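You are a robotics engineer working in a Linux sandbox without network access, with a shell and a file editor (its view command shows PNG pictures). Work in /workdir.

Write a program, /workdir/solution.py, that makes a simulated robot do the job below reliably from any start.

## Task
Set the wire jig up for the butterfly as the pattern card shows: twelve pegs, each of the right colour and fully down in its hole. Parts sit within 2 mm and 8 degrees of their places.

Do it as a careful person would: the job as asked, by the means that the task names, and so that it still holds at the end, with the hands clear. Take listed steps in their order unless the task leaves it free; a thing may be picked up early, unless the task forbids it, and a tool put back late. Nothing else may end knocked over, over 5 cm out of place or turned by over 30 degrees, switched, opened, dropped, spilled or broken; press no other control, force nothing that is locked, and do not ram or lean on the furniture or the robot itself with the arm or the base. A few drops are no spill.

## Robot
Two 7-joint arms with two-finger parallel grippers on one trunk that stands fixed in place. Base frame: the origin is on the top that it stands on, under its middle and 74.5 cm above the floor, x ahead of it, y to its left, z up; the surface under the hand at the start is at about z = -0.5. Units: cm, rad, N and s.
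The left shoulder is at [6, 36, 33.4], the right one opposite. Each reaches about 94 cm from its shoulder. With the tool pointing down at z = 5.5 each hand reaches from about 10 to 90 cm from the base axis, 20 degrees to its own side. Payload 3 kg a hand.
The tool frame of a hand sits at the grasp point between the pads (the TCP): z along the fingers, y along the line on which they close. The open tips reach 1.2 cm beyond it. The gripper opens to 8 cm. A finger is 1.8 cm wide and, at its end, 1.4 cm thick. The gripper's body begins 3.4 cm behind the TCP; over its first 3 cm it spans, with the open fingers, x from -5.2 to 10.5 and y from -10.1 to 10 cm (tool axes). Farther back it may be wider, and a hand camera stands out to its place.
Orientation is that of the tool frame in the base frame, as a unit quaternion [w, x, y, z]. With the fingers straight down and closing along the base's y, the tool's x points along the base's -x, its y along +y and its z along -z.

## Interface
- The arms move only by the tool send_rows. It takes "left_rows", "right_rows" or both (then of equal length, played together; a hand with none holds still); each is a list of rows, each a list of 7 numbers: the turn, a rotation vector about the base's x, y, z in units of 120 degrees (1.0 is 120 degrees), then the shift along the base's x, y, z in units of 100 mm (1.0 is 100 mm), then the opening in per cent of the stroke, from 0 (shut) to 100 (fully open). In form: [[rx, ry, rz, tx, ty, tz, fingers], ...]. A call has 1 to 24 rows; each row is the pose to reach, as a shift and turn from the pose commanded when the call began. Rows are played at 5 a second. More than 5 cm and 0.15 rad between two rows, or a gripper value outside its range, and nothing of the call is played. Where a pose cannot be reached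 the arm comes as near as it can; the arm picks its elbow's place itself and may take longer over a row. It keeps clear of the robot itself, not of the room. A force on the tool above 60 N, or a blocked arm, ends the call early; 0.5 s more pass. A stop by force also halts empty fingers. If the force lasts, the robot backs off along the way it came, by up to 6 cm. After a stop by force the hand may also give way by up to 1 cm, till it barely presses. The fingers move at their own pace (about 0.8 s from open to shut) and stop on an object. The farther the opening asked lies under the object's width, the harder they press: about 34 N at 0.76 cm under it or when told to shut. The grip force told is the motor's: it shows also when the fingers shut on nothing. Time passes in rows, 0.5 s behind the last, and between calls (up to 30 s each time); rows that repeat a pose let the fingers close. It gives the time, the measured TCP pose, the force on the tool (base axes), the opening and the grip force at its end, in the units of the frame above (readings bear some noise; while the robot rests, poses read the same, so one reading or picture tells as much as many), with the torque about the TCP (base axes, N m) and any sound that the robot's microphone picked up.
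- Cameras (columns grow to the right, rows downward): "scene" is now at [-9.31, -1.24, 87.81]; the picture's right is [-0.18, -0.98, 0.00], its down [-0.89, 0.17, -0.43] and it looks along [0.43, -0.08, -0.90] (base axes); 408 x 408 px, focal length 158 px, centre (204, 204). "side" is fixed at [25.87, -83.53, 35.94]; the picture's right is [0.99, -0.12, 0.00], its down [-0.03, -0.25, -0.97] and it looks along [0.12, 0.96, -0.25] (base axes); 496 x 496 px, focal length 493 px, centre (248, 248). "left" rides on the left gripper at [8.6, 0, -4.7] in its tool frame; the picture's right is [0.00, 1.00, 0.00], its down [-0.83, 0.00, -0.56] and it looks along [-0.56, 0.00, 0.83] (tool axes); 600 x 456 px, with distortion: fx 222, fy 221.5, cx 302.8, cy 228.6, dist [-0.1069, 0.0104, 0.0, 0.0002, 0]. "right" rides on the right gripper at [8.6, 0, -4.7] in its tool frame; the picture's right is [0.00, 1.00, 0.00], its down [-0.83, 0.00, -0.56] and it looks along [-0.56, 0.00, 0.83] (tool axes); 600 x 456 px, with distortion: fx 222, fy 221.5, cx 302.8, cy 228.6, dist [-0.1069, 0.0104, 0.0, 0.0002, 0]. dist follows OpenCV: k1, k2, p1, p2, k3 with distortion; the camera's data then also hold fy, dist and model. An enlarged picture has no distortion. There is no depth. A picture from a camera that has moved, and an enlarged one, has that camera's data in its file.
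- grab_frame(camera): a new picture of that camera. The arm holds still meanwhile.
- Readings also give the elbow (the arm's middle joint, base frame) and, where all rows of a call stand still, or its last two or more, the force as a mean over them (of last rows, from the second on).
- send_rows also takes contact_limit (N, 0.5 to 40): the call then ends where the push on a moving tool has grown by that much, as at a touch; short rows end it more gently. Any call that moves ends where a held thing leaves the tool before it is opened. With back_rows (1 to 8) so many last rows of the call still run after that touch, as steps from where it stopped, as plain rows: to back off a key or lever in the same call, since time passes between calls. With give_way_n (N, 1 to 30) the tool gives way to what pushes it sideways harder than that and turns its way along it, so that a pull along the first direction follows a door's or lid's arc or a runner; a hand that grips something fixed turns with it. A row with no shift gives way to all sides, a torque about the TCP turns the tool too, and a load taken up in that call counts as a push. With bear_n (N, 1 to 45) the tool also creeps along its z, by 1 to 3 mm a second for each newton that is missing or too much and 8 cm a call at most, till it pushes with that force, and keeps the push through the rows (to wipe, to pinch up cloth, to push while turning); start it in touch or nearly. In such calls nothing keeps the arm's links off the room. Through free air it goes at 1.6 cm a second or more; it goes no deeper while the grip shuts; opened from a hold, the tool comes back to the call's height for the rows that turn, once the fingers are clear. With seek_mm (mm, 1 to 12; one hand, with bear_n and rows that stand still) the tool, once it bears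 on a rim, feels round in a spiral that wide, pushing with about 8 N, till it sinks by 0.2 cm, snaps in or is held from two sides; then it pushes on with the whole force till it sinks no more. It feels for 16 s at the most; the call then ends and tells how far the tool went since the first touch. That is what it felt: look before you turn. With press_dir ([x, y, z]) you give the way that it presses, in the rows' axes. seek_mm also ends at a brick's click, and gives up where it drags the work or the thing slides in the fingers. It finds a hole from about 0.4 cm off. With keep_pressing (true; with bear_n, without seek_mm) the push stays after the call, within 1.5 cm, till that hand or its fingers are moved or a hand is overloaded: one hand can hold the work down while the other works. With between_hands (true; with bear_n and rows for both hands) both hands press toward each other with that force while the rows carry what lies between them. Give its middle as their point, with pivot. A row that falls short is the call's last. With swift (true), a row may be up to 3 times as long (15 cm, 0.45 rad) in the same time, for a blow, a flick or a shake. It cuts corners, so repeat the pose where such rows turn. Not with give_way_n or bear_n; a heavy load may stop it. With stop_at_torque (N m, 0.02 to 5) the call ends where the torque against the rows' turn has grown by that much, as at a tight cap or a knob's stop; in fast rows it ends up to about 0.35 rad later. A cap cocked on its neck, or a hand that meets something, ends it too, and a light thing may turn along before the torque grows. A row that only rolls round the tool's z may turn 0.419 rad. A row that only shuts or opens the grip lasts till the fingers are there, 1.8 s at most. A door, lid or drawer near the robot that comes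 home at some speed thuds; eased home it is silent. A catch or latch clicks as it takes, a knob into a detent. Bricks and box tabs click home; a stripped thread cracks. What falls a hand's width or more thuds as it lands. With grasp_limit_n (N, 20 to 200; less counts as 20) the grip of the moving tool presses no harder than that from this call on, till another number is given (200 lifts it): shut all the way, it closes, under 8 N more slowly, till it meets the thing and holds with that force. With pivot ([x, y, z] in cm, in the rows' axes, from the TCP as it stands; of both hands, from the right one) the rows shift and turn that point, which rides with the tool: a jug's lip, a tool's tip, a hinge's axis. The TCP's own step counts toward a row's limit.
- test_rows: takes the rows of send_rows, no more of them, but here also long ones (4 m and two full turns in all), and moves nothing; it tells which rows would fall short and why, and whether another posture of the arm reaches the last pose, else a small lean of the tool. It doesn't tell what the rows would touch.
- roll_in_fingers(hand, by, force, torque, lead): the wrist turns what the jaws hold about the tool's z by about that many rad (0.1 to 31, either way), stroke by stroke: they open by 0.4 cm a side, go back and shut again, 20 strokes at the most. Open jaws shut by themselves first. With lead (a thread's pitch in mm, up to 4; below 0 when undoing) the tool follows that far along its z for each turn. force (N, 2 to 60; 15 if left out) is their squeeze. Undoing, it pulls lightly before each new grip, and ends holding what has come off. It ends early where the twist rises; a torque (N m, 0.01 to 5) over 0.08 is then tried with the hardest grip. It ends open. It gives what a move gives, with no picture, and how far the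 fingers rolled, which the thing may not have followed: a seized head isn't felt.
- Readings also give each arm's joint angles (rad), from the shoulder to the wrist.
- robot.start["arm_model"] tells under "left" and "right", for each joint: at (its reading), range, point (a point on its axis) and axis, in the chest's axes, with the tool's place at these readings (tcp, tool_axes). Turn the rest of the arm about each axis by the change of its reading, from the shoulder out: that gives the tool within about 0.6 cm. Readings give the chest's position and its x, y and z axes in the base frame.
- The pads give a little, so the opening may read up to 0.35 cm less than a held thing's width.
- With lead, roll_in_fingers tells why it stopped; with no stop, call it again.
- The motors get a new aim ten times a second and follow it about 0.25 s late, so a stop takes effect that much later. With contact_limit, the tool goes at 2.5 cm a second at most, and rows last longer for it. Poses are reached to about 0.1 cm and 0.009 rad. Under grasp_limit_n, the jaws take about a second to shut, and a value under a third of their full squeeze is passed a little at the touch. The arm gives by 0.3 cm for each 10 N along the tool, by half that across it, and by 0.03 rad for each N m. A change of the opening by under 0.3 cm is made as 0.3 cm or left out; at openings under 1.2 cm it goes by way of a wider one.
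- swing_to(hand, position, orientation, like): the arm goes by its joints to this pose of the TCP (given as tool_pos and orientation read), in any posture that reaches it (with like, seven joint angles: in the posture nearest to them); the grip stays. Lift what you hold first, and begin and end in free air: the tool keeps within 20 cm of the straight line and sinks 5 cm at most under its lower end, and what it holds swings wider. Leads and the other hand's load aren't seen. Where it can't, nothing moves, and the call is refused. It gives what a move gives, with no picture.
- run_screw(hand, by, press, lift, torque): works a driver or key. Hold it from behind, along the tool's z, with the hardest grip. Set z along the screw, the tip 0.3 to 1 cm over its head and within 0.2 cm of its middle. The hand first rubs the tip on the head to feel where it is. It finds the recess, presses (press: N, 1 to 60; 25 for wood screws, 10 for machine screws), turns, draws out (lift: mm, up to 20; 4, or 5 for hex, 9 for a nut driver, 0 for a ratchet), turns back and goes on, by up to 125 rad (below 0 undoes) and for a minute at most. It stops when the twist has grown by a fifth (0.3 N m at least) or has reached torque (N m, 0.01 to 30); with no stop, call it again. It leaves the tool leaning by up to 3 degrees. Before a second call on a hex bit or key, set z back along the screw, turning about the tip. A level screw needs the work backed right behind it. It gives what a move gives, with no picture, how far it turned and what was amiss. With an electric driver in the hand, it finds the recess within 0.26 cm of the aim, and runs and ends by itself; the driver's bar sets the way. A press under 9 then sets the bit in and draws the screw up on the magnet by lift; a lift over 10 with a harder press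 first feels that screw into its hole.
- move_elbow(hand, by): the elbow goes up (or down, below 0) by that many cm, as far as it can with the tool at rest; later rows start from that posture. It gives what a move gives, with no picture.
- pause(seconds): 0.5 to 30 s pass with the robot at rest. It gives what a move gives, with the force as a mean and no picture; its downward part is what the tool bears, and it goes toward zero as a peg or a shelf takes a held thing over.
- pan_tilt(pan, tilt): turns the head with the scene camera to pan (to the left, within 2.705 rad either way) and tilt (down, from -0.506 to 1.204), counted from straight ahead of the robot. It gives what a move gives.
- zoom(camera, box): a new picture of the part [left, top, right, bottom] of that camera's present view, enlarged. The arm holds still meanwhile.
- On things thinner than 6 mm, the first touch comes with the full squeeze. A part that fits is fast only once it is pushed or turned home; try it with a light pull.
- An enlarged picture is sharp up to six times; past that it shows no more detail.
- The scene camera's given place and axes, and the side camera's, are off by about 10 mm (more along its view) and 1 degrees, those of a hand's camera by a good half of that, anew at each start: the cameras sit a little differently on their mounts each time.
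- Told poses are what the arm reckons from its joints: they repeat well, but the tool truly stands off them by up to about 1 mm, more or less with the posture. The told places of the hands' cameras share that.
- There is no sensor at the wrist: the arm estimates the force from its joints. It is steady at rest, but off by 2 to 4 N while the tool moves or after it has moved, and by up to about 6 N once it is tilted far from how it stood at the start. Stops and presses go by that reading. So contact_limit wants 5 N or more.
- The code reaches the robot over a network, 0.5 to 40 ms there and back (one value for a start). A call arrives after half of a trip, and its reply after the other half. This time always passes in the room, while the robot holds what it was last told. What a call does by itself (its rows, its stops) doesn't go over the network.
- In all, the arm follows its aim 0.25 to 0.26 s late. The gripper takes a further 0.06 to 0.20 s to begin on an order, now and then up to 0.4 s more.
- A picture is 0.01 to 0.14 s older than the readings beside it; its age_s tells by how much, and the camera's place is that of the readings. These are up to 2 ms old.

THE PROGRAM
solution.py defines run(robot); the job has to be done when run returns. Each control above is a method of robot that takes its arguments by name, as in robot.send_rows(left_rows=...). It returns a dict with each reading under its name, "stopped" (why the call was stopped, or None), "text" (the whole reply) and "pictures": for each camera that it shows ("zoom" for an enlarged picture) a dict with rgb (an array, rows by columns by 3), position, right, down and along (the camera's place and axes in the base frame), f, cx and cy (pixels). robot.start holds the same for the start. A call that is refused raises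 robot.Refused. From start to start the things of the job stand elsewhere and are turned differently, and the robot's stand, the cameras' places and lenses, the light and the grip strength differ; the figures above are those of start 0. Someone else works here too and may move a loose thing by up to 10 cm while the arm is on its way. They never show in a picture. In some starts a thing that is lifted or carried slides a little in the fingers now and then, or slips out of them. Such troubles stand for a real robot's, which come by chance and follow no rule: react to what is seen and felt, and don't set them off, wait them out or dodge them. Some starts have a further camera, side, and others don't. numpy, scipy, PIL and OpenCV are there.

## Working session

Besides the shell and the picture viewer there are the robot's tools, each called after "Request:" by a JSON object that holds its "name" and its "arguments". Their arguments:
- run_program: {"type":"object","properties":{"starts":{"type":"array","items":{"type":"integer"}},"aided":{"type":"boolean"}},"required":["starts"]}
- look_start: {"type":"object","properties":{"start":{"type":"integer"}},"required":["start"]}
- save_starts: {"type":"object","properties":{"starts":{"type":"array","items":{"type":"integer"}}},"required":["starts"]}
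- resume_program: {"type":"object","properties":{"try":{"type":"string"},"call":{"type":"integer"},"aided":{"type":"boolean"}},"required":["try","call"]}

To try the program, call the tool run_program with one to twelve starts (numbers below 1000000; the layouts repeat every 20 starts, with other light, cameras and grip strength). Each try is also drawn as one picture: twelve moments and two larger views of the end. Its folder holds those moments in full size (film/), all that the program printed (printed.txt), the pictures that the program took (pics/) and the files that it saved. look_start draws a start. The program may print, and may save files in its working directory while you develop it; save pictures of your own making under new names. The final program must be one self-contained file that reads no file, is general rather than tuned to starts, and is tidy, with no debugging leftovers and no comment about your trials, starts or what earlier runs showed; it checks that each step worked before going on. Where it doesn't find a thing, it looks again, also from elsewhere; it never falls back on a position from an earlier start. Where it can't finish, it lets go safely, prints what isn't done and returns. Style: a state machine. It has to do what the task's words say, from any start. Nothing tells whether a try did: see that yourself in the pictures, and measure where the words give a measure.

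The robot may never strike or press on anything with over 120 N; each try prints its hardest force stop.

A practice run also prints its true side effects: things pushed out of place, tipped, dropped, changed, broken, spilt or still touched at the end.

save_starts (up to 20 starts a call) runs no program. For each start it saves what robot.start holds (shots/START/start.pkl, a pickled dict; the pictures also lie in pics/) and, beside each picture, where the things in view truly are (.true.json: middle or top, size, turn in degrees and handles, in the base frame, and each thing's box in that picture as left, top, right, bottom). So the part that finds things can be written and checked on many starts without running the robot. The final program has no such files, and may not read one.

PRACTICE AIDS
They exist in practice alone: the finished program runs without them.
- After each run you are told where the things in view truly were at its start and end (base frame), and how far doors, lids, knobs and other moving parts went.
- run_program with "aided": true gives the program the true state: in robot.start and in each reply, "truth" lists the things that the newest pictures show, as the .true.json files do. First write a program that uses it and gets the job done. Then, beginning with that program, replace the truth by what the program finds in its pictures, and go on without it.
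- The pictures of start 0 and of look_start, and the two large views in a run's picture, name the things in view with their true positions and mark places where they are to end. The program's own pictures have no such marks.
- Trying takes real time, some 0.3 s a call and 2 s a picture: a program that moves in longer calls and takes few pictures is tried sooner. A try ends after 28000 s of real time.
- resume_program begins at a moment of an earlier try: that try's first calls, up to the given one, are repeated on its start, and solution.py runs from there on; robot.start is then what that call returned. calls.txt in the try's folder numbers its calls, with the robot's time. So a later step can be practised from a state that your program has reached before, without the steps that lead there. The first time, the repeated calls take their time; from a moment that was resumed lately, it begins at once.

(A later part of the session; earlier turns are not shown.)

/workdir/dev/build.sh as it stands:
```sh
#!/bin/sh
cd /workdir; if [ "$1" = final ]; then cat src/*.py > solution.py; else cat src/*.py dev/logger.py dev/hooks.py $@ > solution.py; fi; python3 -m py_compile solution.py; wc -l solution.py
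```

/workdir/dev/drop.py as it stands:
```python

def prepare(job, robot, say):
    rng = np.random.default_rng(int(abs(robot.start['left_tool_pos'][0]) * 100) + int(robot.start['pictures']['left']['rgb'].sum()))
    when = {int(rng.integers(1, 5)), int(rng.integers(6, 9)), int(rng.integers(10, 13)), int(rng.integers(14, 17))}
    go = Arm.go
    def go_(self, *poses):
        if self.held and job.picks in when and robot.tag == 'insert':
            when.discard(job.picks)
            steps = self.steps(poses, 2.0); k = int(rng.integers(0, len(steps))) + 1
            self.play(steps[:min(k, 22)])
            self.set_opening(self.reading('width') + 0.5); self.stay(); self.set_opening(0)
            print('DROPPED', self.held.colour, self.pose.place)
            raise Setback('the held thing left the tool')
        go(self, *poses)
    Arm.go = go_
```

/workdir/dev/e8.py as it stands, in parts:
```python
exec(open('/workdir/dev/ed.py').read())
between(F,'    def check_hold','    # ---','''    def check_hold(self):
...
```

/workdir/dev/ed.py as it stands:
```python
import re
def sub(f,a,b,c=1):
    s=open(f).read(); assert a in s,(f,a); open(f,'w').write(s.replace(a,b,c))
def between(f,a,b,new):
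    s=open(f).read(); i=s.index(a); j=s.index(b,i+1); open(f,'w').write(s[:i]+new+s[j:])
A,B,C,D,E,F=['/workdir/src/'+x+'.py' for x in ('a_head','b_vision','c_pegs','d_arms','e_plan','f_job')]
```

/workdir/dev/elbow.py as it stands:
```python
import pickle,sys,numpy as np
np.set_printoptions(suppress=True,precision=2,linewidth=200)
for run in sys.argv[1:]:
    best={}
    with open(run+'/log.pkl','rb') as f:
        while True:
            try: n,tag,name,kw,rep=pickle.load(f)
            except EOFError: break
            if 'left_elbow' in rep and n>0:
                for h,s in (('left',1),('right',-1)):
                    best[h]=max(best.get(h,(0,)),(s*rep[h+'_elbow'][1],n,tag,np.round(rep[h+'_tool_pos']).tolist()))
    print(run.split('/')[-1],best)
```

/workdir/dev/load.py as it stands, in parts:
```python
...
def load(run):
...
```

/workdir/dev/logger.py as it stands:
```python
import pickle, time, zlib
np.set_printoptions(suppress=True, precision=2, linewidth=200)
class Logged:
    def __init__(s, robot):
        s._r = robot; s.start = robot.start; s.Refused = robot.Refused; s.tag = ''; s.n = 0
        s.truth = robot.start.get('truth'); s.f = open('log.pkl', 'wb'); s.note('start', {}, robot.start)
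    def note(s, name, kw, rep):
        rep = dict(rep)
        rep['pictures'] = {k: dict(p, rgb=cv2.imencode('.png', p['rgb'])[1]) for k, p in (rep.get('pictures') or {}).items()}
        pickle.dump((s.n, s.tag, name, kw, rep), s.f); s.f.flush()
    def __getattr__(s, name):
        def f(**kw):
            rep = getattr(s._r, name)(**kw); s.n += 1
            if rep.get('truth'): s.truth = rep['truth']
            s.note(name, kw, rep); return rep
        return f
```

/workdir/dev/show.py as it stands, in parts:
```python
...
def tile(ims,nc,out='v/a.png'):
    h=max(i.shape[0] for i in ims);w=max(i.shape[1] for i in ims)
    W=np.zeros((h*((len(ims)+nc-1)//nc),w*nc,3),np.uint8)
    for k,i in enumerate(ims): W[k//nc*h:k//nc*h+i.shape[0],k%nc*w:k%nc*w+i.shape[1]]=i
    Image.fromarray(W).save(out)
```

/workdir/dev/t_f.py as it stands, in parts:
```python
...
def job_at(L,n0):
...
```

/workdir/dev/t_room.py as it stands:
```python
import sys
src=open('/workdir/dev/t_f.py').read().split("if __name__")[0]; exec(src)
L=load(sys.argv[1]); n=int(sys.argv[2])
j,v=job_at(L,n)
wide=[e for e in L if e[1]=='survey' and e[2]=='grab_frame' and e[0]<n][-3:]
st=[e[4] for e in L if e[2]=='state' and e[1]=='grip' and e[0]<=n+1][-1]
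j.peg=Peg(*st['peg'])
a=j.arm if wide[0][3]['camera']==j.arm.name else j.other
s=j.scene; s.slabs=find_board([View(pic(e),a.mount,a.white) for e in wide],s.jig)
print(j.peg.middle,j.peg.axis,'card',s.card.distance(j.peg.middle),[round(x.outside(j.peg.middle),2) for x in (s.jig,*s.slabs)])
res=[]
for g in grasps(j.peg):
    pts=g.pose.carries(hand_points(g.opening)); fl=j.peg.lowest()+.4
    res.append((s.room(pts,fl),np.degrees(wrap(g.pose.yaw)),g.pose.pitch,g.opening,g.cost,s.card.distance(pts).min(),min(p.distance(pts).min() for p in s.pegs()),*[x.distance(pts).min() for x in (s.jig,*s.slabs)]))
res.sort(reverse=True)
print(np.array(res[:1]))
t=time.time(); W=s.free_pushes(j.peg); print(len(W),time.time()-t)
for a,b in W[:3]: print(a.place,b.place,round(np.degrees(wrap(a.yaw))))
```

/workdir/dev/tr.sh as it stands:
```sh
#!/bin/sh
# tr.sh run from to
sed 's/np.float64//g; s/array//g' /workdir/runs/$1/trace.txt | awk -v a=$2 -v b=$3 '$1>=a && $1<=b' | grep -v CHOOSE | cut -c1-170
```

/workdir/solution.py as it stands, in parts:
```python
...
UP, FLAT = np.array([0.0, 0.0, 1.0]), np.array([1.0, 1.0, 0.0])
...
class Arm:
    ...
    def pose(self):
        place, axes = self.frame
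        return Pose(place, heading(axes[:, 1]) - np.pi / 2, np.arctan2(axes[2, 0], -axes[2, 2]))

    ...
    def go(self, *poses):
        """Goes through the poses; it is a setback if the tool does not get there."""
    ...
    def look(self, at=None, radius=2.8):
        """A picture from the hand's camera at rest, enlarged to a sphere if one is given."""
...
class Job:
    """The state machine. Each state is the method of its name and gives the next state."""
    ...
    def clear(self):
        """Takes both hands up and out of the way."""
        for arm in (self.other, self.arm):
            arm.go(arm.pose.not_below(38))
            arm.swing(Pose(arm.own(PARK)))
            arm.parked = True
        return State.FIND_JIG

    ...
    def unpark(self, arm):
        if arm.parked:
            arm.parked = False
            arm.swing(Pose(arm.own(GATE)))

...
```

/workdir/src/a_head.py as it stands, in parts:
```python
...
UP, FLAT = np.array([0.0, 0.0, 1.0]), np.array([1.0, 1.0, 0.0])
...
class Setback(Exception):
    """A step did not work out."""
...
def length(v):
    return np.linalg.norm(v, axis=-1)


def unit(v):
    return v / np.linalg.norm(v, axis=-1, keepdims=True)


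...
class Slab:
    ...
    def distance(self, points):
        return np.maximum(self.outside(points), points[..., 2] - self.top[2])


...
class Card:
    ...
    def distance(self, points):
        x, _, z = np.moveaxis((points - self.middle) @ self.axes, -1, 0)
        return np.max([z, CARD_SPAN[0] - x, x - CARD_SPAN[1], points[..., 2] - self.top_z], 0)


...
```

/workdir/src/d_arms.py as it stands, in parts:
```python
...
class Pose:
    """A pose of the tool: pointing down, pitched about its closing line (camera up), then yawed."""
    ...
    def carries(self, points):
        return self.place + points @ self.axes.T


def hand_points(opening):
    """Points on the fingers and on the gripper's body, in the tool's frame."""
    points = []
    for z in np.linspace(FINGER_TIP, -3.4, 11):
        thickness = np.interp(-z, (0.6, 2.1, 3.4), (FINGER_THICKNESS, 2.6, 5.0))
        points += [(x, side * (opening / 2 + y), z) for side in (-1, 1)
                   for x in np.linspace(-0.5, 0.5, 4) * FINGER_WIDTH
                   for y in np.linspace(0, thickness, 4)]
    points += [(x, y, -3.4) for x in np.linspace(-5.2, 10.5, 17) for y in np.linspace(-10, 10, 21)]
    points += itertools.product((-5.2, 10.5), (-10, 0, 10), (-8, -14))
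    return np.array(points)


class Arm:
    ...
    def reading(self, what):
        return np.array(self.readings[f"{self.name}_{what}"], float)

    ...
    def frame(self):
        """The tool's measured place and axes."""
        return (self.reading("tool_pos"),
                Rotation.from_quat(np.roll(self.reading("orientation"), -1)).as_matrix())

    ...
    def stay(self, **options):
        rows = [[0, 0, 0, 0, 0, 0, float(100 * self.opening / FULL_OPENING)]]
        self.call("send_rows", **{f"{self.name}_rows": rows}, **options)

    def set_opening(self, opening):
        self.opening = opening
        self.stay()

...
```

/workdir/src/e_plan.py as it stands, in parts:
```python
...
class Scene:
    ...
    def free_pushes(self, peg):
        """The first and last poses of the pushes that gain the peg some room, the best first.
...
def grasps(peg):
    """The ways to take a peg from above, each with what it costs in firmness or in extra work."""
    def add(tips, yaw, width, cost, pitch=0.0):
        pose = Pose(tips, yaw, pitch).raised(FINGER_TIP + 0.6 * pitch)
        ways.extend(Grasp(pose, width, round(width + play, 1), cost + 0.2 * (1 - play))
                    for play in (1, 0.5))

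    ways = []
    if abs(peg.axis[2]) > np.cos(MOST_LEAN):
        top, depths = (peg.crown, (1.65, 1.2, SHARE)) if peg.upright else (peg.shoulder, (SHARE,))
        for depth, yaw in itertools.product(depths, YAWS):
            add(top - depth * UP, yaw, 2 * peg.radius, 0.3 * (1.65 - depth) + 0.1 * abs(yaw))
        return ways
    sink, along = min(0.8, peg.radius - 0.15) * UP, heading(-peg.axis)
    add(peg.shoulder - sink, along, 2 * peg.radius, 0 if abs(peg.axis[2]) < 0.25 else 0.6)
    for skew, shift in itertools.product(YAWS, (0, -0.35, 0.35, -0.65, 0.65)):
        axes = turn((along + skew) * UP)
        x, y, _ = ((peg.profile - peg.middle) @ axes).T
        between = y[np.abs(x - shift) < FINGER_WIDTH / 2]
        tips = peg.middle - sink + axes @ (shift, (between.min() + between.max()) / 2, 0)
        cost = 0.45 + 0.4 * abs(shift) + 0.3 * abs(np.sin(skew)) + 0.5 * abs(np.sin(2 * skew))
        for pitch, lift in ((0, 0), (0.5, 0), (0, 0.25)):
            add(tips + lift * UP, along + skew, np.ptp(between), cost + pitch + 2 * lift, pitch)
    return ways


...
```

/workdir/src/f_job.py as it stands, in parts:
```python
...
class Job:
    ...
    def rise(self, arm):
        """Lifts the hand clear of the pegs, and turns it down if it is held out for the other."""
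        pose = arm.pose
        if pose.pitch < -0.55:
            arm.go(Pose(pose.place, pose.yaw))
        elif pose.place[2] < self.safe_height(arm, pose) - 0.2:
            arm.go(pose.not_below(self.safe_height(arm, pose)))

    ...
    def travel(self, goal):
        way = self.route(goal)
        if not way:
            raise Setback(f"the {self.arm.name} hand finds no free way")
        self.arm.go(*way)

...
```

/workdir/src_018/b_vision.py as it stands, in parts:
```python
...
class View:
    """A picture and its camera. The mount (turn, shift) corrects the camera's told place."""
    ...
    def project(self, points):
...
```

```bash
cd /workdir && cat > /tmp/h.py <<'E'
exec(open('/workdir/dev/t_f.py').read().split("if __name__")[0])
S=pickle.load(open('/workdir/shots/0/start.pkl','rb'))
v=View(S['pictures']['side'],np.zeros(6),np.ones(3))
p=Pose(S['right_tool_pos']); K=4
im=cv2.resize(v.picture['rgb'],None,fx=K,fy=K,interpolation=cv2.INTER_CUBIC)
for q in v.project(p.carries(hand_points(8))): cv2.circle(im,tuple(((q+.5)*K).astype(int).tolist()),2,(255,0,0),-1)
cv2.imwrite('/workdir/v/a.png',im[:1100,1100:,::-1])
L=load('runs/020_start66'); j,v=job_at(L,L[-3][0]-3); print(j.scene.card.axes,j.scene.card.middle,j.peg.middle,j.scene.card.distance(j.peg.middle))
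E
python3 /tmp/h.py; dev/tr.sh 020_start66 900 950
```

```text
[[-0.09  0.5  -0.86]
 [-1.   -0.04  0.08]
 [ 0.    0.86  0.5 ]] [49.71 -0.82 12.07] [41.27 -0.36  0.59] 1.5355769962929056
901    peg green [ 33.24 -21.25   2.81] err [-0.06 -0.05  0.01] tilt 0/0 [ 0.  0. -1.] [0.97 0.98 1.  ]
901 GRIP left t 710.5
902    grasp [ 33.24 -21.25   4.01] 0 0.0 1.6 2.6 0.0
905    feel False [ 0.07  0.01 -0.01] [-0.5 -0.1  0.7]
909 INSERT left t 716.5
910    seat I4 [26.68 -8.74  4.25] 0
914    jig [26.19 -0.73  2.48] -86.68
915    hold True [ 0.05 -0.    0.66] [26.66 -8.76  7.01] err [-0.04  0.04  0.01] tilt 0/0
916    feel False [-0.05 -0.03  0.01] [ 0.7  0.7 -0.3]
917    feel True [0.06 0.01 0.6 ] [-0.5  1.5  0.1]
918 VERIFY left t 725.5
921    jig [26.18 -0.72  2.47] -86.72
922    set True green [0.03 0.01 0.  ] [1.] -0.29
927 INSPECT right t 735.5
928    grasp [40.63 -0.31  1.14] -7 0 2.559832772117961 3.6 1.31
940    peg green [41.08  0.13  0.6 ] err [-0.02  0.03 -0.  ] tilt 90/90 [-0.21  0.98  0.  ] [0.68 0.82 0.87]
940 GRIP right t 745.7
940 PUSH_FREE right t 745.7
```

View /workdir/v/a.png

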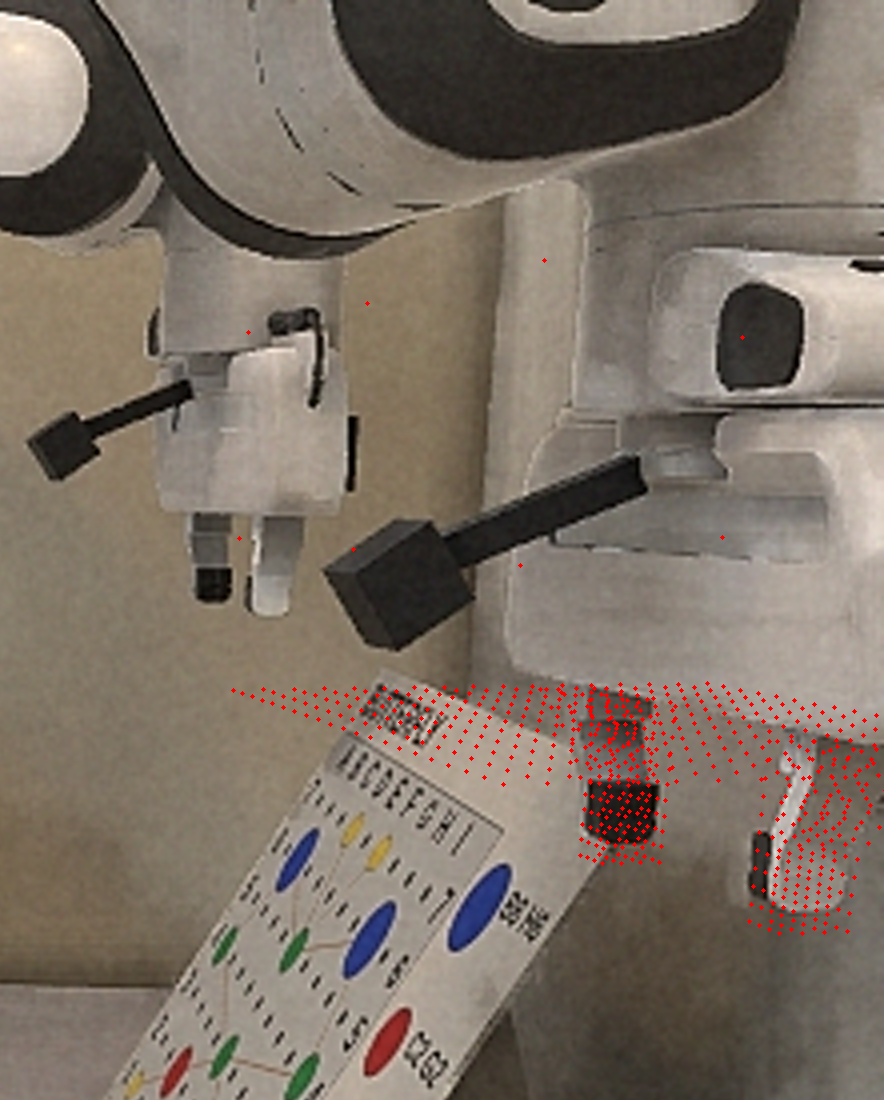

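```bash
cd /workdir && cat > dev/shape.py <<'E'

def run(robot):
    import pickle
    job = Job(robot); job.clear(); L, R = job.arm, job.other
    job.unpark(R); R.go(Pose((38, -12, 36)))
    L.go(Pose((38, 22, 40), -np.pi/2), Pose((38, 16, 36), -np.pi/2, -0.98))
    out = []
    for yaw in (0, 0.8, 1.57, 2.4, 3.14):
        R.go(Pose((38, -12, 36), yaw)); L.rested = False
        v = L.look(R.pose.place + 7 * UP, 14); out.append((v.picture, R.frame))
    pickle.dump(out, open('shape.pkl', 'wb'))
E
cat src/*.py dev/shape.py > solution.py
```

```text
(no output)
```

Request:
{"name": "run_program", "arguments": {"starts": [0], "aided": true}}

```text
start 0: the program ran to its end; ended at 26 s after 22 calls; force stops 0; side effects: none; picture: runs/021_start0/film.png
truly, at the start (base frame, cm): wire jig middle [27.4, -2.2, 1.2], turned -103.0 degrees; blue jig peg middle [22.2, 16.0, 1.9], turned -97.0 degrees; blue jig peg middle [24.6, -18.1, 2.4], turned -103.0 degrees; red jig peg middle [32.1, 13.2, 2.4], turned -103.0 degrees; red jig peg middle [23.5, -22.8, 2.4], turned -103.0 degrees; green jig peg middle [36.7, 12.1, 2.4], turned -103.0 degrees; green jig peg middle [28.2, -23.9, 2.4], turned -103.0 degrees; green jig peg middle [28.5, 19.0, 2.4], turned -103.0 degrees; green jig peg middle [20.0, -17.0, 2.4], turned -103.0 degrees; yellow jig peg middle [37.8, 16.8, 2.4], turned -103.0 degrees; yellow jig peg middle [18.9, -21.7, 2.4], turned -103.0 degrees; yellow jig peg middle [33.2, 17.9, 2.4], turned -103.0 degrees; yellow jig peg middle [29.3, -19.2, 2.4], turned -103.0 degrees; pattern card middle [56.4, -2.3, 12.7], turned -99.0 degrees; peg block middle [32.6, 15.6, 1.1], turned -103.0 degrees; peg block middle [24.1, -20.4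, 1.1], turned -103.0 degrees
truly, at the end (base frame, cm): wire jig middle [27.4, -2.2, 1.2], turned -103.0 degrees; blue jig peg middle [22.2, 16.0, 1.9], turned -97.0 degrees; blue jig peg middle [24.6, -18.1, 2.4], turned -103.0 degrees; red jig peg middle [32.1, 13.2, 2.4], turned -103.0 degrees; red jig peg middle [23.5, -22.8, 2.4], turned -103.0 degrees; green jig peg middle [36.7, 12.1, 2.4], turned -103.0 degrees; green jig peg middle [28.2, -23.9, 2.4], turned -103.0 degrees; green jig peg middle [28.5, 19.0, 2.4], turned -103.0 degrees; green jig peg middle [20.0, -17.0, 2.4], turned -103.0 degrees; yellow jig peg middle [37.8, 16.8, 2.4], turned -103.0 degrees; yellow jig peg middle [18.9, -21.7, 2.4], turned -103.0 degrees; yellow jig peg middle [33.2, 17.9, 2.4], turned -103.0 degrees; yellow jig peg middle [29.3, -19.2, 2.4], turned -103.0 degrees; pattern card middle [56.4, -2.3, 12.7], turned -99.0 degrees; peg block middle [32.6, 15.6, 1.1], turned -103.0 degrees; peg block middle [24.1, -20.4, 1.1], turned -103.0 degrees
```

```bash
cd /workdir && dev/build.sh final; cat > /tmp/h.py <<'E'
exec(open('/workdir/dev/load.py').read())
out=pickle.load(open('runs/021_start0/shape.pkl','rb')); ims=[]
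for k in (0,4,2,1):
    p,(place,axes)=out[k]; v=View(p,np.zeros(6),np.ones(3)); K=1.0
    im=cv2.resize(p['rgb'],(800,608)); K=800/p['rgb'].shape[1]
    f=lambda q: tuple(((v.project(place+axes@np.array(q,float))+.5)*K).astype(int).tolist())
    if k!=1:
      for a in range(-12,13,2):
        for z in range(-18,3,2):
            q=(a,0,z) if k!=2 else (-4 if ((v.place-place)@axes)[0]<0 else 0,a,z)
            cv2.circle(im,f(q),3 if a%10==0 and z%10==0 else 1,(255,0,0),-1)
    ims.append(im); print((v.place-place)@axes)
tile(ims,2)
E
python3 /tmp/h.py
```

```text
1579 solution.py
[ 0.13 36.74  4.41]
[ -0.17 -36.67   4.65]
[-36.74   0.26   4.46]
[-26.19  25.79   4.4 ]
```

View /workdir/v/a.png

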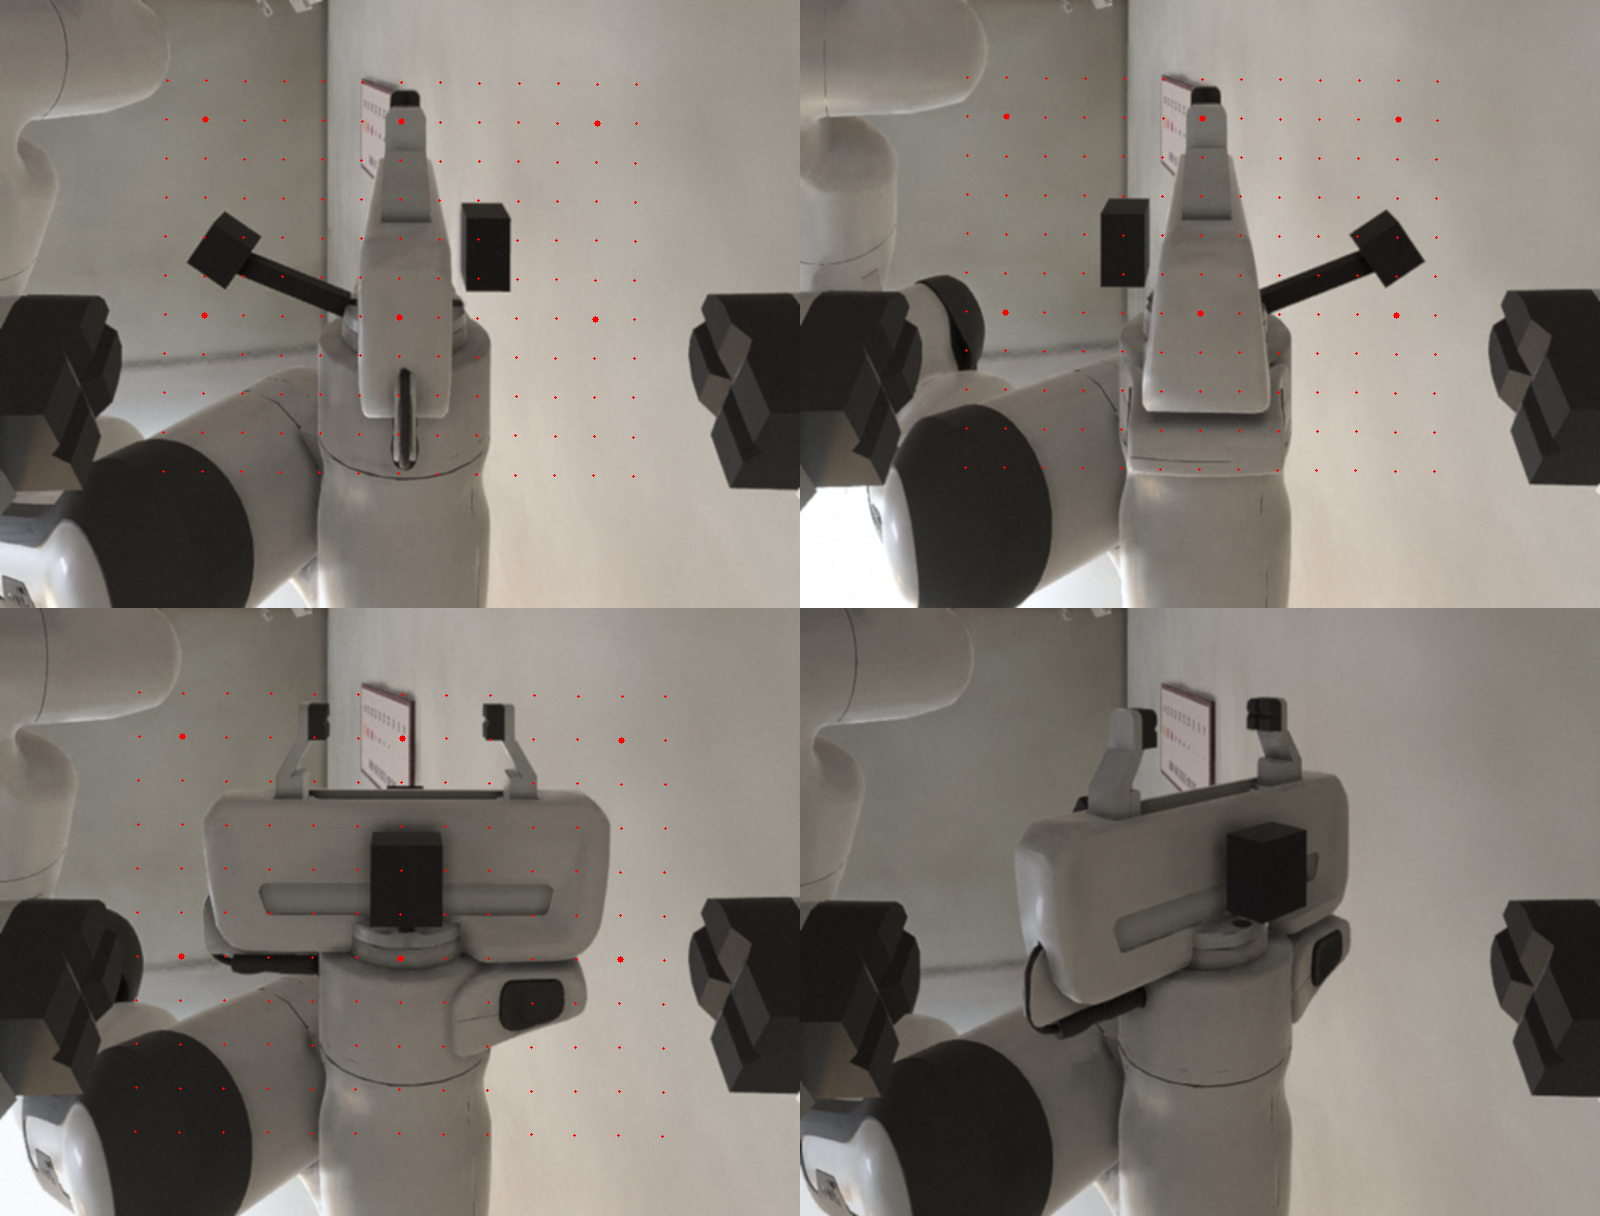

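```bash
cd /workdir && python3 - <<'E'
exec(open('dev/ed.py').read())
sub(D,'''"""Points on the fingers and on the gripper's body, in the tool's frame."""''','''"""Points on the fingers, the body, the camera's bar and the wrist, in the tool's frame."""''')
between(D,"    points += [(x, y, -3.4)","    return np.array(points)",'''    points += itertools.product(np.linspace(-2.2, 2.2, 6), np.linspace(-10.3, 10.3, 21), [-3.4])
    points += itertools.product(np.linspace(-5.4, 10.7, 17), np.linspace(-2, 2, 5), (-4.4, -8.4))
    points += itertools.product((-4.5, 4.5), (-10.3, 0, 10.3), (-9, -14))
''')
sub(E,'FINGER_TIP + 0.6 * pitch','FINGER_TIP + 0.6 * abs(pitch)')
sub(E,'''        for pitch, lift in ((0, 0), (0.5, 0), (0, 0.25)):
            add(tips + lift * UP, along + skew, np.ptp(between), cost + pitch + 2 * lift, pitch)
''','''        add(tips + 0.25 * UP, along + skew, np.ptp(between), cost + 0.5)
        for pitch in (0, -0.2, 0.5):
            add(tips, along + skew, np.ptp(between), cost + abs(pitch), pitch)
''')
E
awk 'length>100{print FILENAME": "FNR": "length}' src/*.py; dev/build.sh dev/drop.py; for x in "017_start94 680" "017_start97 633" "020_start66 939" "019_start99 396" "019_start66 348" "019_start66 387"; do python3 dev/t_room.py runs/$x | head -4; done
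```

```text
1659 solution.py
[40.36  7.3   0.17] [-0.69 -0.73  0.  ] card 4.398724632813307 [np.float64(4.25), np.float64(0.65), np.float64(19.78), np.float64(10.74)]
[[ 0.32 -3.44  0.    3.5   2.03  1.59  1.12  2.32  0.32  8.85  3.23]]
0 0.4772770404815674
[ 42.   -15.28  -0.29] [0.23 0.97 0.  ] card 0.9440540675657604 [np.float64(5.55), np.float64(4.75), np.float64(9.74), np.float64(26.86)]
[[ 0.05 -3.04 -0.2   3.9   1.48  0.45  2.4   1.46  2.13  1.26 15.67]]
0 0.45615243911743164
[41.2  -0.41  0.6 ] [-0.21  0.98  0.  ] card 1.600379154439854 [np.float64(6.51), np.float64(3.01), np.float64(15.57), np.float64(16.64)]
[[  0.25 171.91   0.5    4.5    1.81   0.7    1.26   0.25   0.87   5.03   4.91]]
0 0.4525110721588135
[36.45 23.7   1.32] [-0.11  0.99  0.  ] card 6.108749322005157 [np.float64(2.77), np.float64(-4.39), np.float64(25.75), np.float64(2.85)]
[[ 0.55 56.57  0.    2.8   1.88  0.95  1.95  0.81  0.35 15.99  0.61]]
71 0.7541937828063965
[38.29 24.03  2.22] [33.37 23.16  2.22] 10
[27.91 11.92  1.49] [0.97 0.24 0.  ] card 14.376808519752515 [np.float64(1.98), np.float64(-9.55), np.float64(26.78), np.float64(1.82)]
[[-0.25 83.87  0.    3.1   1.41  7.39 -0.25 -0.05  0.16 15.25  1.02]]
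0 0.46934056282043457
[31.46 11.89  1.24] [-0.62 -0.79  0.  ] card 11.203758970155626 [np.float64(1.74), np.float64(-5.97), np.float64(26.53), np.float64(2.07)]
[[-0.05 82.    0.    2.4   1.89  4.25 -0.05  0.96  0.39 16.26  0.05]]
2 0.5185613632202148
[34.25 11.89  2.14] [18.25 11.89  2.14] -90
```

Request:
{"name": "run_program", "arguments": {"starts": [69,99,66,97,65,72], "aided": true}}

```text
start 69: the program ran to its end; ended at 927 s after 1018 calls; force stops 0; side effects: none; picture: runs/022_start69/film.png
truly, at the start (base frame, cm): wire jig middle [33.9, -6.5, 1.2], turned -92.0 degrees; blue jig peg middle [28.1, 5.9, 1.5], turned -1.0 degrees; blue jig peg middle [32.7, -22.1, 2.5], turned -91.0 degrees; red jig peg middle [33.1, 10.1, 2.5], turned -91.0 degrees; red jig peg middle [32.7, -26.9, 2.5], turned -91.0 degrees; green jig peg middle [37.9, 10.0, 2.5], turned -91.0 degrees; green jig peg middle [37.5, -27.0, 2.5], turned -91.0 degrees; green jig peg middle [28.4, 14.9, 2.5], turned -91.0 degrees; green jig peg middle [27.9, -22.1, 2.5], turned -91.0 degrees; yellow jig peg middle [38.0, 14.8, 2.5], turned -91.0 degrees; yellow jig peg middle [27.9, -26.9, 2.5], turned -91.0 degrees; yellow jig peg middle [33.2, 14.9, 2.5], turned -91.0 degrees; yellow jig peg middle [37.5, -22.2, 2.5], turned -91.0 degrees; pattern card middle [57.6, 4.3, 12.8], turned -87.0 degrees; peg block middle [32.7, -24.5, 1.1], turned -91.0 degrees; peg block middle [33.1, 12.5, 1.1], turned -91.0 degrees
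truly, at the end (base frame, cm): wire jig middle [33.9, -6.6, 1.2], turned -92.0 degrees; blue jig peg middle [37.7, -12.7, 2.7], turned -102.0 degrees; blue jig peg middle [38.1, -0.7, 2.7], turned -92.0 degrees; red jig peg middle [30.1, -2.4, 2.7], turned -91.0 degrees; red jig peg middle [29.7, -10.4, 2.7], turned 33.0 degrees; green jig peg middle [35.9, -6.7, 2.7], turned -91.0 degrees; green jig peg middle [33.6, -14.6, 2.7], turned -91.0 degrees; green jig peg middle [34.2, 1.4, 2.7], turned -103.0 degrees; green jig peg middle [31.9, -6.5, 2.7], turned -109.0 degrees; yellow jig peg middle [40.0, -4.8, 2.7], turned -90.0 degrees; yellow jig peg middle [39.8, -8.8, 2.7], turned -91.0 degrees; yellow jig peg middle [28.2, 1.6, 2.7], turned -173.0 degrees; yellow jig peg middle [27.6, -14.3, 2.7], turned -91.0 degrees
121 INSERT: the green peg has slipped out of the fingers
219 INSERT: the yellow peg has slipped out of the fingers
306 DROPPED green [37.    2.56  7.89]
306 INSERT: the held thing left the tool
485 DROPPED green [ 32.49 -16.05   7.94]
485 INSERT: the held thing left the tool
636 INSPECT: the yellow peg is not where it was seen
693 DROPPED red [ 30.43 -14.04   7.83]
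693 INSERT: the held thing left the tool
1018 All pegs are set as the card shows.

start 99: the program ran to its end; ended at 881 s after 1034 calls; force stops 0; side effects: none; picture: runs/022_start99/film.png
truly, at the start (base frame, cm): wire jig middle [27.5, 11.4, 1.7], turned 83.0 degrees; blue jig peg middle [24.7, 26.9, 2.9], turned -83.0 degrees; blue jig peg middle [33.2, -4.5, 2.9], turned -83.0 degrees; red jig peg middle [29.4, 27.5, 2.9], turned -83.0 degrees; red jig peg middle [33.7, -9.2, 2.9], turned -83.0 degrees; green jig peg middle [34.2, 28.1, 2.9], turned -83.0 degrees; green jig peg middle [38.5, -8.7, 2.9], turned -83.0 degrees; green jig peg middle [24.1, 31.7, 2.9], turned -83.0 degrees; green jig peg middle [28.4, -5.0, 2.9], turned -83.0 degrees; yellow jig peg middle [37.1, 30.2, 2.4], turned -35.0 degrees; yellow jig peg middle [29.0, -9.8, 2.9], turned -83.0 degrees; yellow jig peg middle [28.9, 32.3, 2.9], turned -83.0 degrees; yellow jig peg middle [37.9, -3.9, 2.9], turned -83.0 degrees; pattern card middle [56.2, 9.9, 13.2], turned -78.0 degrees; peg block middle [29.1, 29.9, 1.6], turned -83.0 degrees
truly, at the end (base frame, cm): wire jig middle [27.5, 11.4, 1.7], turned 83.0 degrees; blue jig peg middle [24.2, 17.8, 3.1], turned -94.0 degrees; blue jig peg middle [22.8, 5.9, 3.1], turned -157.0 degrees; red jig peg middle [31.9, 14.9, 3.1], turned -83.0 degrees; red jig peg middle [31.0, 6.9, 3.1], turned -83.0 degrees; green jig peg middle [29.5, 11.2, 3.1], turned 102.0 degrees; green jig peg middle [25.5, 11.6, 3.1], turned -83.0 degrees; green jig peg middle [28.4, 19.4, 3.1], turned -113.0 degrees; green jig peg middle [26.5, 3.4, 3.1], turned -83.0 degrees; yellow jig peg middle [21.3, 10.1, 3.1], turned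 56.0 degrees; yellow jig peg middle [32.5, 2.8, 3.1], turned -84.0 degrees; yellow jig peg middle [34.3, 18.6, 3.1], turned -84.0 degrees; yellow jig peg middle [21.7, 14.1, 3.1], turned -83.0 degrees
120 DROPPED yellow [36.2  26.41  8.71]
120 INSERT: the held thing left the tool
333 DROPPED green [30.05 13.    8.27]
333 INSERT: the held thing left the tool
580 DROPPED blue [28.02  0.7   8.37]
580 INSERT: the held thing left the tool
881 HAND_OVER: the yellow peg has slipped out of the fingers
1034 All pegs are set as the card shows.

start 66: the program ran to its end; ended at 872 s after 3076 calls; force stops 0; side effects: none; picture: runs/022_start66/film.png
truly, at the start (base frame, cm): wire jig middle [26.2, -0.7, 1.5], turned -87.0 degrees; blue jig peg middle [17.6, 13.7, 2.3], turned 60.0 degrees; blue jig peg middle [28.2, -16.7, 2.8], turned -87.0 degrees; red jig peg middle [26.3, 15.4, 2.8], turned -87.0 degrees; red jig peg middle [28.5, -21.5, 2.8], turned -87.0 degrees; green jig peg middle [31.0, 15.7, 2.8], turned -87.0 degrees; green jig peg middle [33.3, -21.2, 2.8], turned -87.0 degrees; green jig peg middle [21.2, 19.9, 2.8], turned -87.0 degrees; green jig peg middle [23.4, -17.0, 2.8], turned -87.0 degrees; yellow jig peg middle [30.8, 20.5, 2.8], turned -87.0 degrees; yellow jig peg middle [23.7, -21.8, 2.8], turned -87.0 degrees; yellow jig peg middle [26.0, 20.2, 2.8], turned -87.0 degrees; yellow jig peg middle [33.0, -16.4, 2.8], turned -87.0 degrees; pattern card middle [52.2, -5.6, 13.1], turned -95.0 degrees; peg block middle [28.3, -19.1, 1.4], turned -87.0 degrees
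truly, at the end (base frame, cm): wire jig middle [26.2, -0.7, 1.5], turned -87.0 degrees; blue jig peg middle [29.9, 5.5, 3.0], turned 60.0 degrees; blue jig peg middle [-0.8, -6.2, 1.1], turned 104.0 degrees; red jig peg middle [22.0, 3.0, 3.0], turned -77.0 degrees; red jig peg middle [22.5, -5.0, 3.0], turned -87.0 degrees; green jig peg middle [28.2, -0.6, 3.0], turned -86.0 degrees; green jig peg middle [24.2, -0.9, 3.0], turned -86.0 degrees; green jig peg middle [25.8, 7.3, 3.0], turned -86.0 degrees; green jig peg middle [26.7, -8.7, 3.0], turned -86.0 degrees; yellow jig peg middle [20.7, -9.1, 3.0], turned -21.0 degrees; yellow jig peg middle [32.4, -2.3, 3.0], turned -86.0 degrees; yellow jig peg middle [32.1, 1.6, 3.0], turned -84.0 degrees; yellow jig peg middle [19.7, 6.9, 3.0], turned -86.0 degrees
188 DROPPED yellow [27.92 14.61  8.25]
188 INSERT: the held thing left the tool
309 DROPPED yellow [22.27  9.98  8.18]
309 INSERT: the held thing left the tool
587 DROPPED blue [ 28.99 -13.26   8.13]
587 INSERT: the held thing left the tool
760 INSPECT: the blue peg is not where it was seen
1553 INSPECT: the hand does not get near the blue peg
2297 INSPECT: the hand does not get near the blue peg
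3045 INSPECT: the hand does not get near the blue peg
3076 Not done: blue peg in H6

start 97: the program ran to its end; ended at 614 s after 750 calls; force stops 0; side effects: none; picture: runs/022_start97/film.png
truly, at the start (base frame, cm): wire jig middle [28.4, -1.9, 0.8], turned -5.0 degrees; blue jig peg middle [22.0, 16.3, 1.6], turned -88.0 degrees; blue jig peg middle [25.5, -16.8, 2.1], turned -103.0 degrees; red jig peg middle [32.7, 14.6, 2.1], turned -103.0 degrees; red jig peg middle [24.4, -21.5, 2.1], turned -103.0 degrees; green jig peg middle [37.4, 13.5, 2.1], turned -103.0 degrees; green jig peg middle [29.1, -22.6, 2.1], turned -103.0 degrees; green jig peg middle [29.1, 20.3, 2.1], turned -103.0 degrees; green jig peg middle [20.8, -15.8, 2.1], turned -103.0 degrees; yellow jig peg middle [38.5, 18.2, 2.1], turned -103.0 degrees; yellow jig peg middle [19.8, -20.4, 2.1], turned -103.0 degrees; yellow jig peg middle [33.8, 19.2, 2.1], turned -103.0 degrees; yellow jig peg middle [30.2, -17.9, 2.1], turned -103.0 degrees; pattern card middle [52.9, -12.0, 12.4], turned -94.0 degrees; peg block middle [33.3, 16.9, 0.7], turned -103.0 degrees; peg block middle [25.0, -19.2, 0.7], turned -103.0 degrees
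truly, at the end (base frame, cm): wire jig middle [28.4, -1.9, 0.8], turned -5.0 degrees; blue jig peg middle [34.7, 1.6, 2.3], turned -88.0 degrees; blue jig peg middle [22.8, 2.6, 2.3], turned -103.0 degrees; red jig peg middle [32.1, -6.2, 2.3], turned 102.0 degrees; red jig peg middle [24.1, -5.6, 2.3], turned -141.0 degrees; green jig peg middle [28.6, 0.1, 2.3], turned -103.0 degrees; green jig peg middle [20.4, -1.2, 2.3], turned -101.0 degrees; green jig peg middle [36.4, -2.6, 2.3], turned -100.0 degrees; green jig peg middle [28.2, -3.9, 2.3], turned -103.0 degrees; yellow jig peg middle [27.0, 4.2, 2.3], turned -108.0 degrees; yellow jig peg middle [35.8, -8.6, 2.3], turned -103.0 degrees; yellow jig peg middle [30.9, 3.9, 2.3], turned -103.0 degrees; yellow jig peg middle [19.9, -7.2, 2.3], turned -103.0 degrees
188 DROPPED red [32.23 -2.55  7.57]
188 INSERT: the held thing left the tool
369 DROPPED yellow [26.97  4.22  7.61]
369 INSERT: the held thing left the tool
509 DROPPED red [ 24.3  -19.42   7.47]
509 INSERT: the held thing left the tool
634 DROPPED green [21.11 -3.05  7.46]
634 INSERT: the held thing left the tool
750 All pegs are set as the card shows.

start 65: the program ran to its end; ended at 776 s after 1055 calls; force stops 0; side effects: none; picture: runs/022_start65/film.png
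truly, at the start (base frame, cm): wire jig middle [25.4, 7.7, 1.6], turned -87.0 degrees; blue jig peg middle [16.4, 22.5, 2.0], turned 93.0 degrees; blue jig peg middle [27.1, -8.4, 2.9], turned -87.0 degrees; red jig peg middle [25.6, 23.8, 2.9], turned -87.0 degrees; red jig peg middle [27.3, -13.2, 2.9], turned -87.0 degrees; green jig peg middle [30.4, 24.0, 2.9], turned -87.0 degrees; green jig peg middle [32.1, -12.9, 2.9], turned -87.0 degrees; green jig peg middle [20.6, 28.4, 2.9], turned -87.0 degrees; green jig peg middle [22.3, -8.6, 2.9], turned -87.0 degrees; yellow jig peg middle [30.2, 28.8, 2.9], turned -87.0 degrees; yellow jig peg middle [22.5, -13.4, 2.9], turned -87.0 degrees; yellow jig peg middle [25.4, 28.6, 2.9], turned -87.0 degrees; yellow jig peg middle [31.9, -8.2, 2.9], turned -87.0 degrees; pattern card middle [49.5, 20.2, 13.2], turned -88.0 degrees; peg block middle [25.5, 26.2, 1.5], turned -87.0 degrees
truly, at the end (base frame, cm): wire jig middle [25.4, 7.7, 1.6], turned -87.0 degrees; blue jig peg middle [29.1, 13.9, 3.1], turned 62.0 degrees; blue jig peg middle [29.6, 1.9, 3.1], turned -69.0 degrees; red jig peg middle [21.2, 11.5, 3.1], turned -87.0 degrees; red jig peg middle [21.5, 3.5, 3.1], turned -169.0 degrees; green jig peg middle [23.4, 7.6, 3.1], turned -87.0 degrees; green jig peg middle [27.3, 7.8, 3.1], turned -87.0 degrees; green jig peg middle [25.0, 15.7, 3.1], turned 152.0 degrees; green jig peg middle [25.7, -0.3, 3.1], turned -88.0 degrees; yellow jig peg middle [31.5, 6.0, 3.1], turned 21.0 degrees; yellow jig peg middle [19.8, -0.6, 3.1], turned -86.0 degrees; yellow jig peg middle [19.0, 15.4, 3.1], turned -97.0 degrees; yellow jig peg middle [31.2, 10.0, 3.1], turned -87.0 degrees
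293 DROPPED yellow [31.27  9.86  8.31]
293 INSERT: the held thing left the tool
436 DROPPED yellow [20.41 -4.28  8.32]
436 INSERT: the held thing left the tool
524 INSERT: the blue peg has slipped out of the fingers
590 DROPPED red [ 26.65 -11.34   8.33]
590 INSERT: the held thing left the tool
1055 All pegs are set as the card shows.

start 72: the program ran to its end; ended at 616 s after 857 calls; force stops 0; side effects: none; picture: runs/022_start72/film.png
truly, at the start (base frame, cm): wire jig middle [26.8, 0.9, 0.9], turned -76.0 degrees; blue jig peg middle [13.2, 14.6, 1.7], turned 38.0 degrees; blue jig peg middle [31.8, -14.4, 2.2], turned -76.0 degrees; red jig peg middle [23.8, 16.8, 2.2], turned -76.0 degrees; red jig peg middle [33.0, -19.1, 2.2], turned -76.0 degrees; green jig peg middle [28.4, 18.0, 2.2], turned -76.0 degrees; green jig peg middle [37.7, -17.9, 2.2], turned -76.0 degrees; green jig peg middle [17.8, 22.9, 1.7], turned -64.0 degrees; green jig peg middle [27.2, -15.6, 2.2], turned -76.0 degrees; yellow jig peg middle [27.2, 22.6, 2.2], turned -76.0 degrees; yellow jig peg middle [28.4, -20.3, 2.2], turned -76.0 degrees; yellow jig peg middle [22.6, 21.4, 2.2], turned -76.0 degrees; yellow jig peg middle [36.5, -13.2, 2.2], turned -76.0 degrees; pattern card middle [48.3, 15.0, 12.5], turned -78.0 degrees; peg block middle [23.2, 19.1, 0.8], turned -76.0 degrees; wire jig board middle [26.8, 0.9, -0.4], turned -76.0 degrees
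truly, at the end (base frame, cm): wire jig middle [26.8, 0.9, 0.9], turned -76.0 degrees; blue jig peg middle [29.2, 7.7, 2.4], turned 38.0 degrees; blue jig peg middle [32.2, -3.9, 2.4], turned -89.0 degrees; red jig peg middle [21.9, 3.8, 2.4], turned -78.0 degrees; red jig peg middle [24.0, -4.0, 2.4], turned -76.0 degrees; green jig peg middle [28.8, 1.4, 2.4], turned -75.0 degrees; green jig peg middle [24.9, 0.4, 2.4], turned -76.0 degrees; green jig peg middle [24.8, 8.6, 2.4], turned -90.0 degrees; green jig peg middle [28.8, -6.9, 2.4], turned -76.0 degrees; yellow jig peg middle [32.2, 4.3, 2.4], turned -76.0 degrees; yellow jig peg middle [23.0, -8.3, 2.4], turned -76.0 degrees; yellow jig peg middle [19.0, 7.1, 2.4], turned 102.0 degrees; yellow jig peg middle [33.1, 0.5, 2.4], turned -79.0 degrees
222 INSERT: the green peg has slipped out of the fingers
309 DROPPED yellow [29.33  9.43  7.63]
309 INSERT: the held thing left the tool
586 DROPPED blue [32.31 -3.89  7.53]
586 INSERT: the held thing left the tool
686 DROPPED yellow [35.11 -7.27  7.64]
686 INSERT: the held thing left the tool
857 All pegs are set as the card shows.
```

```bash
cd /workdir; grep -A4 PUSH_FREE runs/022*/trace.txt | cut -c1-160; dev/tr.sh 022_start66 690 790 | grep -v "jig \[" | tail -42; python3 dev/elbow.py runs/022*
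```

```text
694    peg blue [ 31.2  -12.64   1.89] err [ 0.   -0.04 -0.01] tilt 90/90 [-1.    0.04  0.  ] [0.95 0.85 0.83]
694 GRIP left t 533.2
695    grasp [ 31.2  -12.64   2.29] -92 0 3.3000000000000034 4.3 0.75
698    feel False [ 0.04 -0.01  0.05] [-1.4  0.7  0.4]
702 LAY_DOWN left t 541.2
721    feel False [-0.01 -0.    0.41] [-0.9  0.6 -0.3]
723 SURVEY left t 550.6
738    filled 10 loose 2
738       blue [ 8.52 -5.18  0.9 ] err [ 0.02  0.02 -0.2 ] tilt 90/90
738       yellow [ 33.04 -16.37   2.81] err [0.04 0.03 0.01] tilt 7/0
738 INSPECT left t 559.6
739    grasp [ 7.97 -5.2   1.3 ] 1 0.0 2.5 3.5 0.0
760 !! INSPECT: the blue peg is not where it was seen
760 RECOVER left t 576.1
762 FIND_JIG left t 580.6
766 READ_CARD left t 582.9
770 SURVEY left t 585.2
785    filled 10 loose 1
785       yellow [ 32.99 -16.32   2.82] err [-0.01  0.08  0.02] tilt 0/0
790 INSPECT right t 605.8
022_start65 {'left': (42.59, 969, 'hand_over', [36.0, 6.0, 26.0]), 'right': (42.62, 710, 'hand_over', [36.0, -6.0, 26.0])}
022_start66 {'left': (42.42, 463, 'hand_over', [36.0, 6.0, 26.0]), 'right': (38.81, 1607, 'search', [40.0, -14.0, 33.0])}
022_start69 {'left': (42.63, 394, 'hand_over', [36.0, 6.0, 26.0]), 'right': (42.51, 850, 'hand_over', [36.0, -6.0, 26.0])}
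022_start72 {'left': (38.91, 38, 'calibrate', [40.0, 14.0, 33.0]), 'right': (42.59, 808, 'hand_over', [36.0, -6.0, 26.0])}
022_start97 {'left': (38.81, 749, 'recover', [40.0, 14.0, 33.0]), 'right': (42.49, 245, 'hand_over', [36.0, -6.0, 26.0])}
022_start99 {'left': (42.6, 756, 'hand_over', [36.0, 6.0, 26.0]), 'right': (42.6, 666, 'hand_over', [36.0, -6.0, 26.0])}
```

```bash
cd /workdir && cat > /tmp/q2.py <<'E'
import pickle,sys
run,a,b,col=sys.argv[1],int(sys.argv[2]),int(sys.argv[3]),sys.argv[4]
with open(f'runs/{run}/log.pkl','rb') as f:
    while True:
        n,tag,name,kw,rep=pickle.load(f)
        if n>b: break
        if n>=a and name in('send_rows','zoom'):
            h='left' if 'left_rows' in kw else 'right'
            print(n,tag,name,rep.get('time'),rep.get(h+'_tool_pos'),rep.get(h+'_width'),[(t['centre'],t['tilt'],t['yaw']) for t in rep.get('truth') or [] if t['name'].startswith(col) and t['centre'][0]<22])
E
python3 /tmp/q2.py 022_start66 718 765 blue
```

```text
720 lay_down send_rows 544.3 [8.56, -5.94, 7.07] 3.24 [([8.5, -6.0, 6.7], 90, -90.0)]
721 lay_down send_rows 548.8 [8.56, -5.99, 1.54] 3.24 [([8.5, -6.0, 1.1], 90, -90.0)]
722 lay_down send_rows 549.7 [8.56, -5.99, 1.54] 4.13 [([8.5, -5.2, 1.1], 90, -90.0)]
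723 lay_down send_rows 550.6 [8.57, -6.01, 7.02] 4.13 [([8.5, -5.2, 1.1], 90, -90.0)]
725 survey send_rows 553.7 [22.18, -14.75, 21.45] 4.13 [([8.5, -5.2, 1.1], 90, -90.0)]
728 survey zoom None None None [([8.5, -5.2, 1.1], 90, -90.0)]
730 survey send_rows 556.4 [23.9, 7.31, 21.43] 4.13 [([8.5, -5.2, 1.1], 90, -90.0)]
733 survey zoom None None None [([8.5, -5.2, 1.1], 90, -90.0)]
735 survey send_rows 558.6 [32.24, -2.75, 21.44] 4.13 [([8.5, -5.2, 1.1], 90, -90.0)]
738 survey zoom None None None [([8.5, -5.2, 1.1], 90, -90.0)]
748 inspect send_rows 566.9 [8.29, -13.17, 14.29] 3.55 [([8.5, -5.2, 1.1], 90, -90.0)]
750 inspect zoom None None None [([8.5, -5.2, 1.1], 90, -90.0)]
752 inspect send_rows 570.0 [14.76, 2.77, 14.26] 3.55 [([8.5, -5.2, 1.1], 90, -90.0)]
754 inspect zoom None None None [([8.5, -5.2, 1.1], 90, -90.0)]
758 inspect send_rows 575.1 [7.88, -5.16, 6.54] 3.55 [([4.4, -5.9, 1.1], 90, 102.0)]
760 inspect zoom None None None [([-0.8, -6.2, 1.1], 90, 104.0)]
761 recover send_rows 578.9 [29.95, -8.03, 17.99] 3.55 [([-0.8, -6.2, 1.1], 90, 104.0)]
764 find_jig send_rows 581.9 [29.96, 0.02, 32.07] 3.55 [([-0.8, -6.2, 1.1], 90, 104.0)]
```

```bash
cd /workdir && cat > dev/gap.py <<'E'

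def prepare(job, robot, say):
    rng = np.random.default_rng(int(robot.start['pictures']['left']['rgb'].sum()))
    todo = [-1.4, 1.4]; base = rng.uniform(-3, 3); chosen = []
    insert = job.insert
    def insert_():
        arm, s = job.arm, job.scene
        if todo:
            if not chosen: chosen.append(min(s.slabs[1:], key=lambda b: length(b.top - arm.pose.place)))
            b = chosen[0]; d = unit((s.slabs[0].top - b.top) * FLAT)
            p = b.top + d * 6.1 + b.axes[:, 1] * (base + todo.pop())
            job.travel(Pose(p + 3.2 * UP, 0, 0.3)); arm.go(Pose(p + 3.2 * UP, 0, 0.3))
            arm.set_opening(arm.reading('width') + 0.5); arm.stay(); job.rise(arm); arm.set_opening(0)
            print('DROPPED', arm.held.colour, arm.pose.place)
            raise Setback('the held thing left the tool')
        return insert()
    job.insert = insert_
    plan = job.plan_grasp; forced = []
    def plan_(lift):
        if lift == 0 and not job.peg.upright and len(forced) < 3 and job.scene.free_pushes(job.peg):
            forced.append(1); return None
        return plan(lift)
    job.plan_grasp = plan_
E
dev/build.sh dev/gap.py
```

```text
1667 solution.py
```

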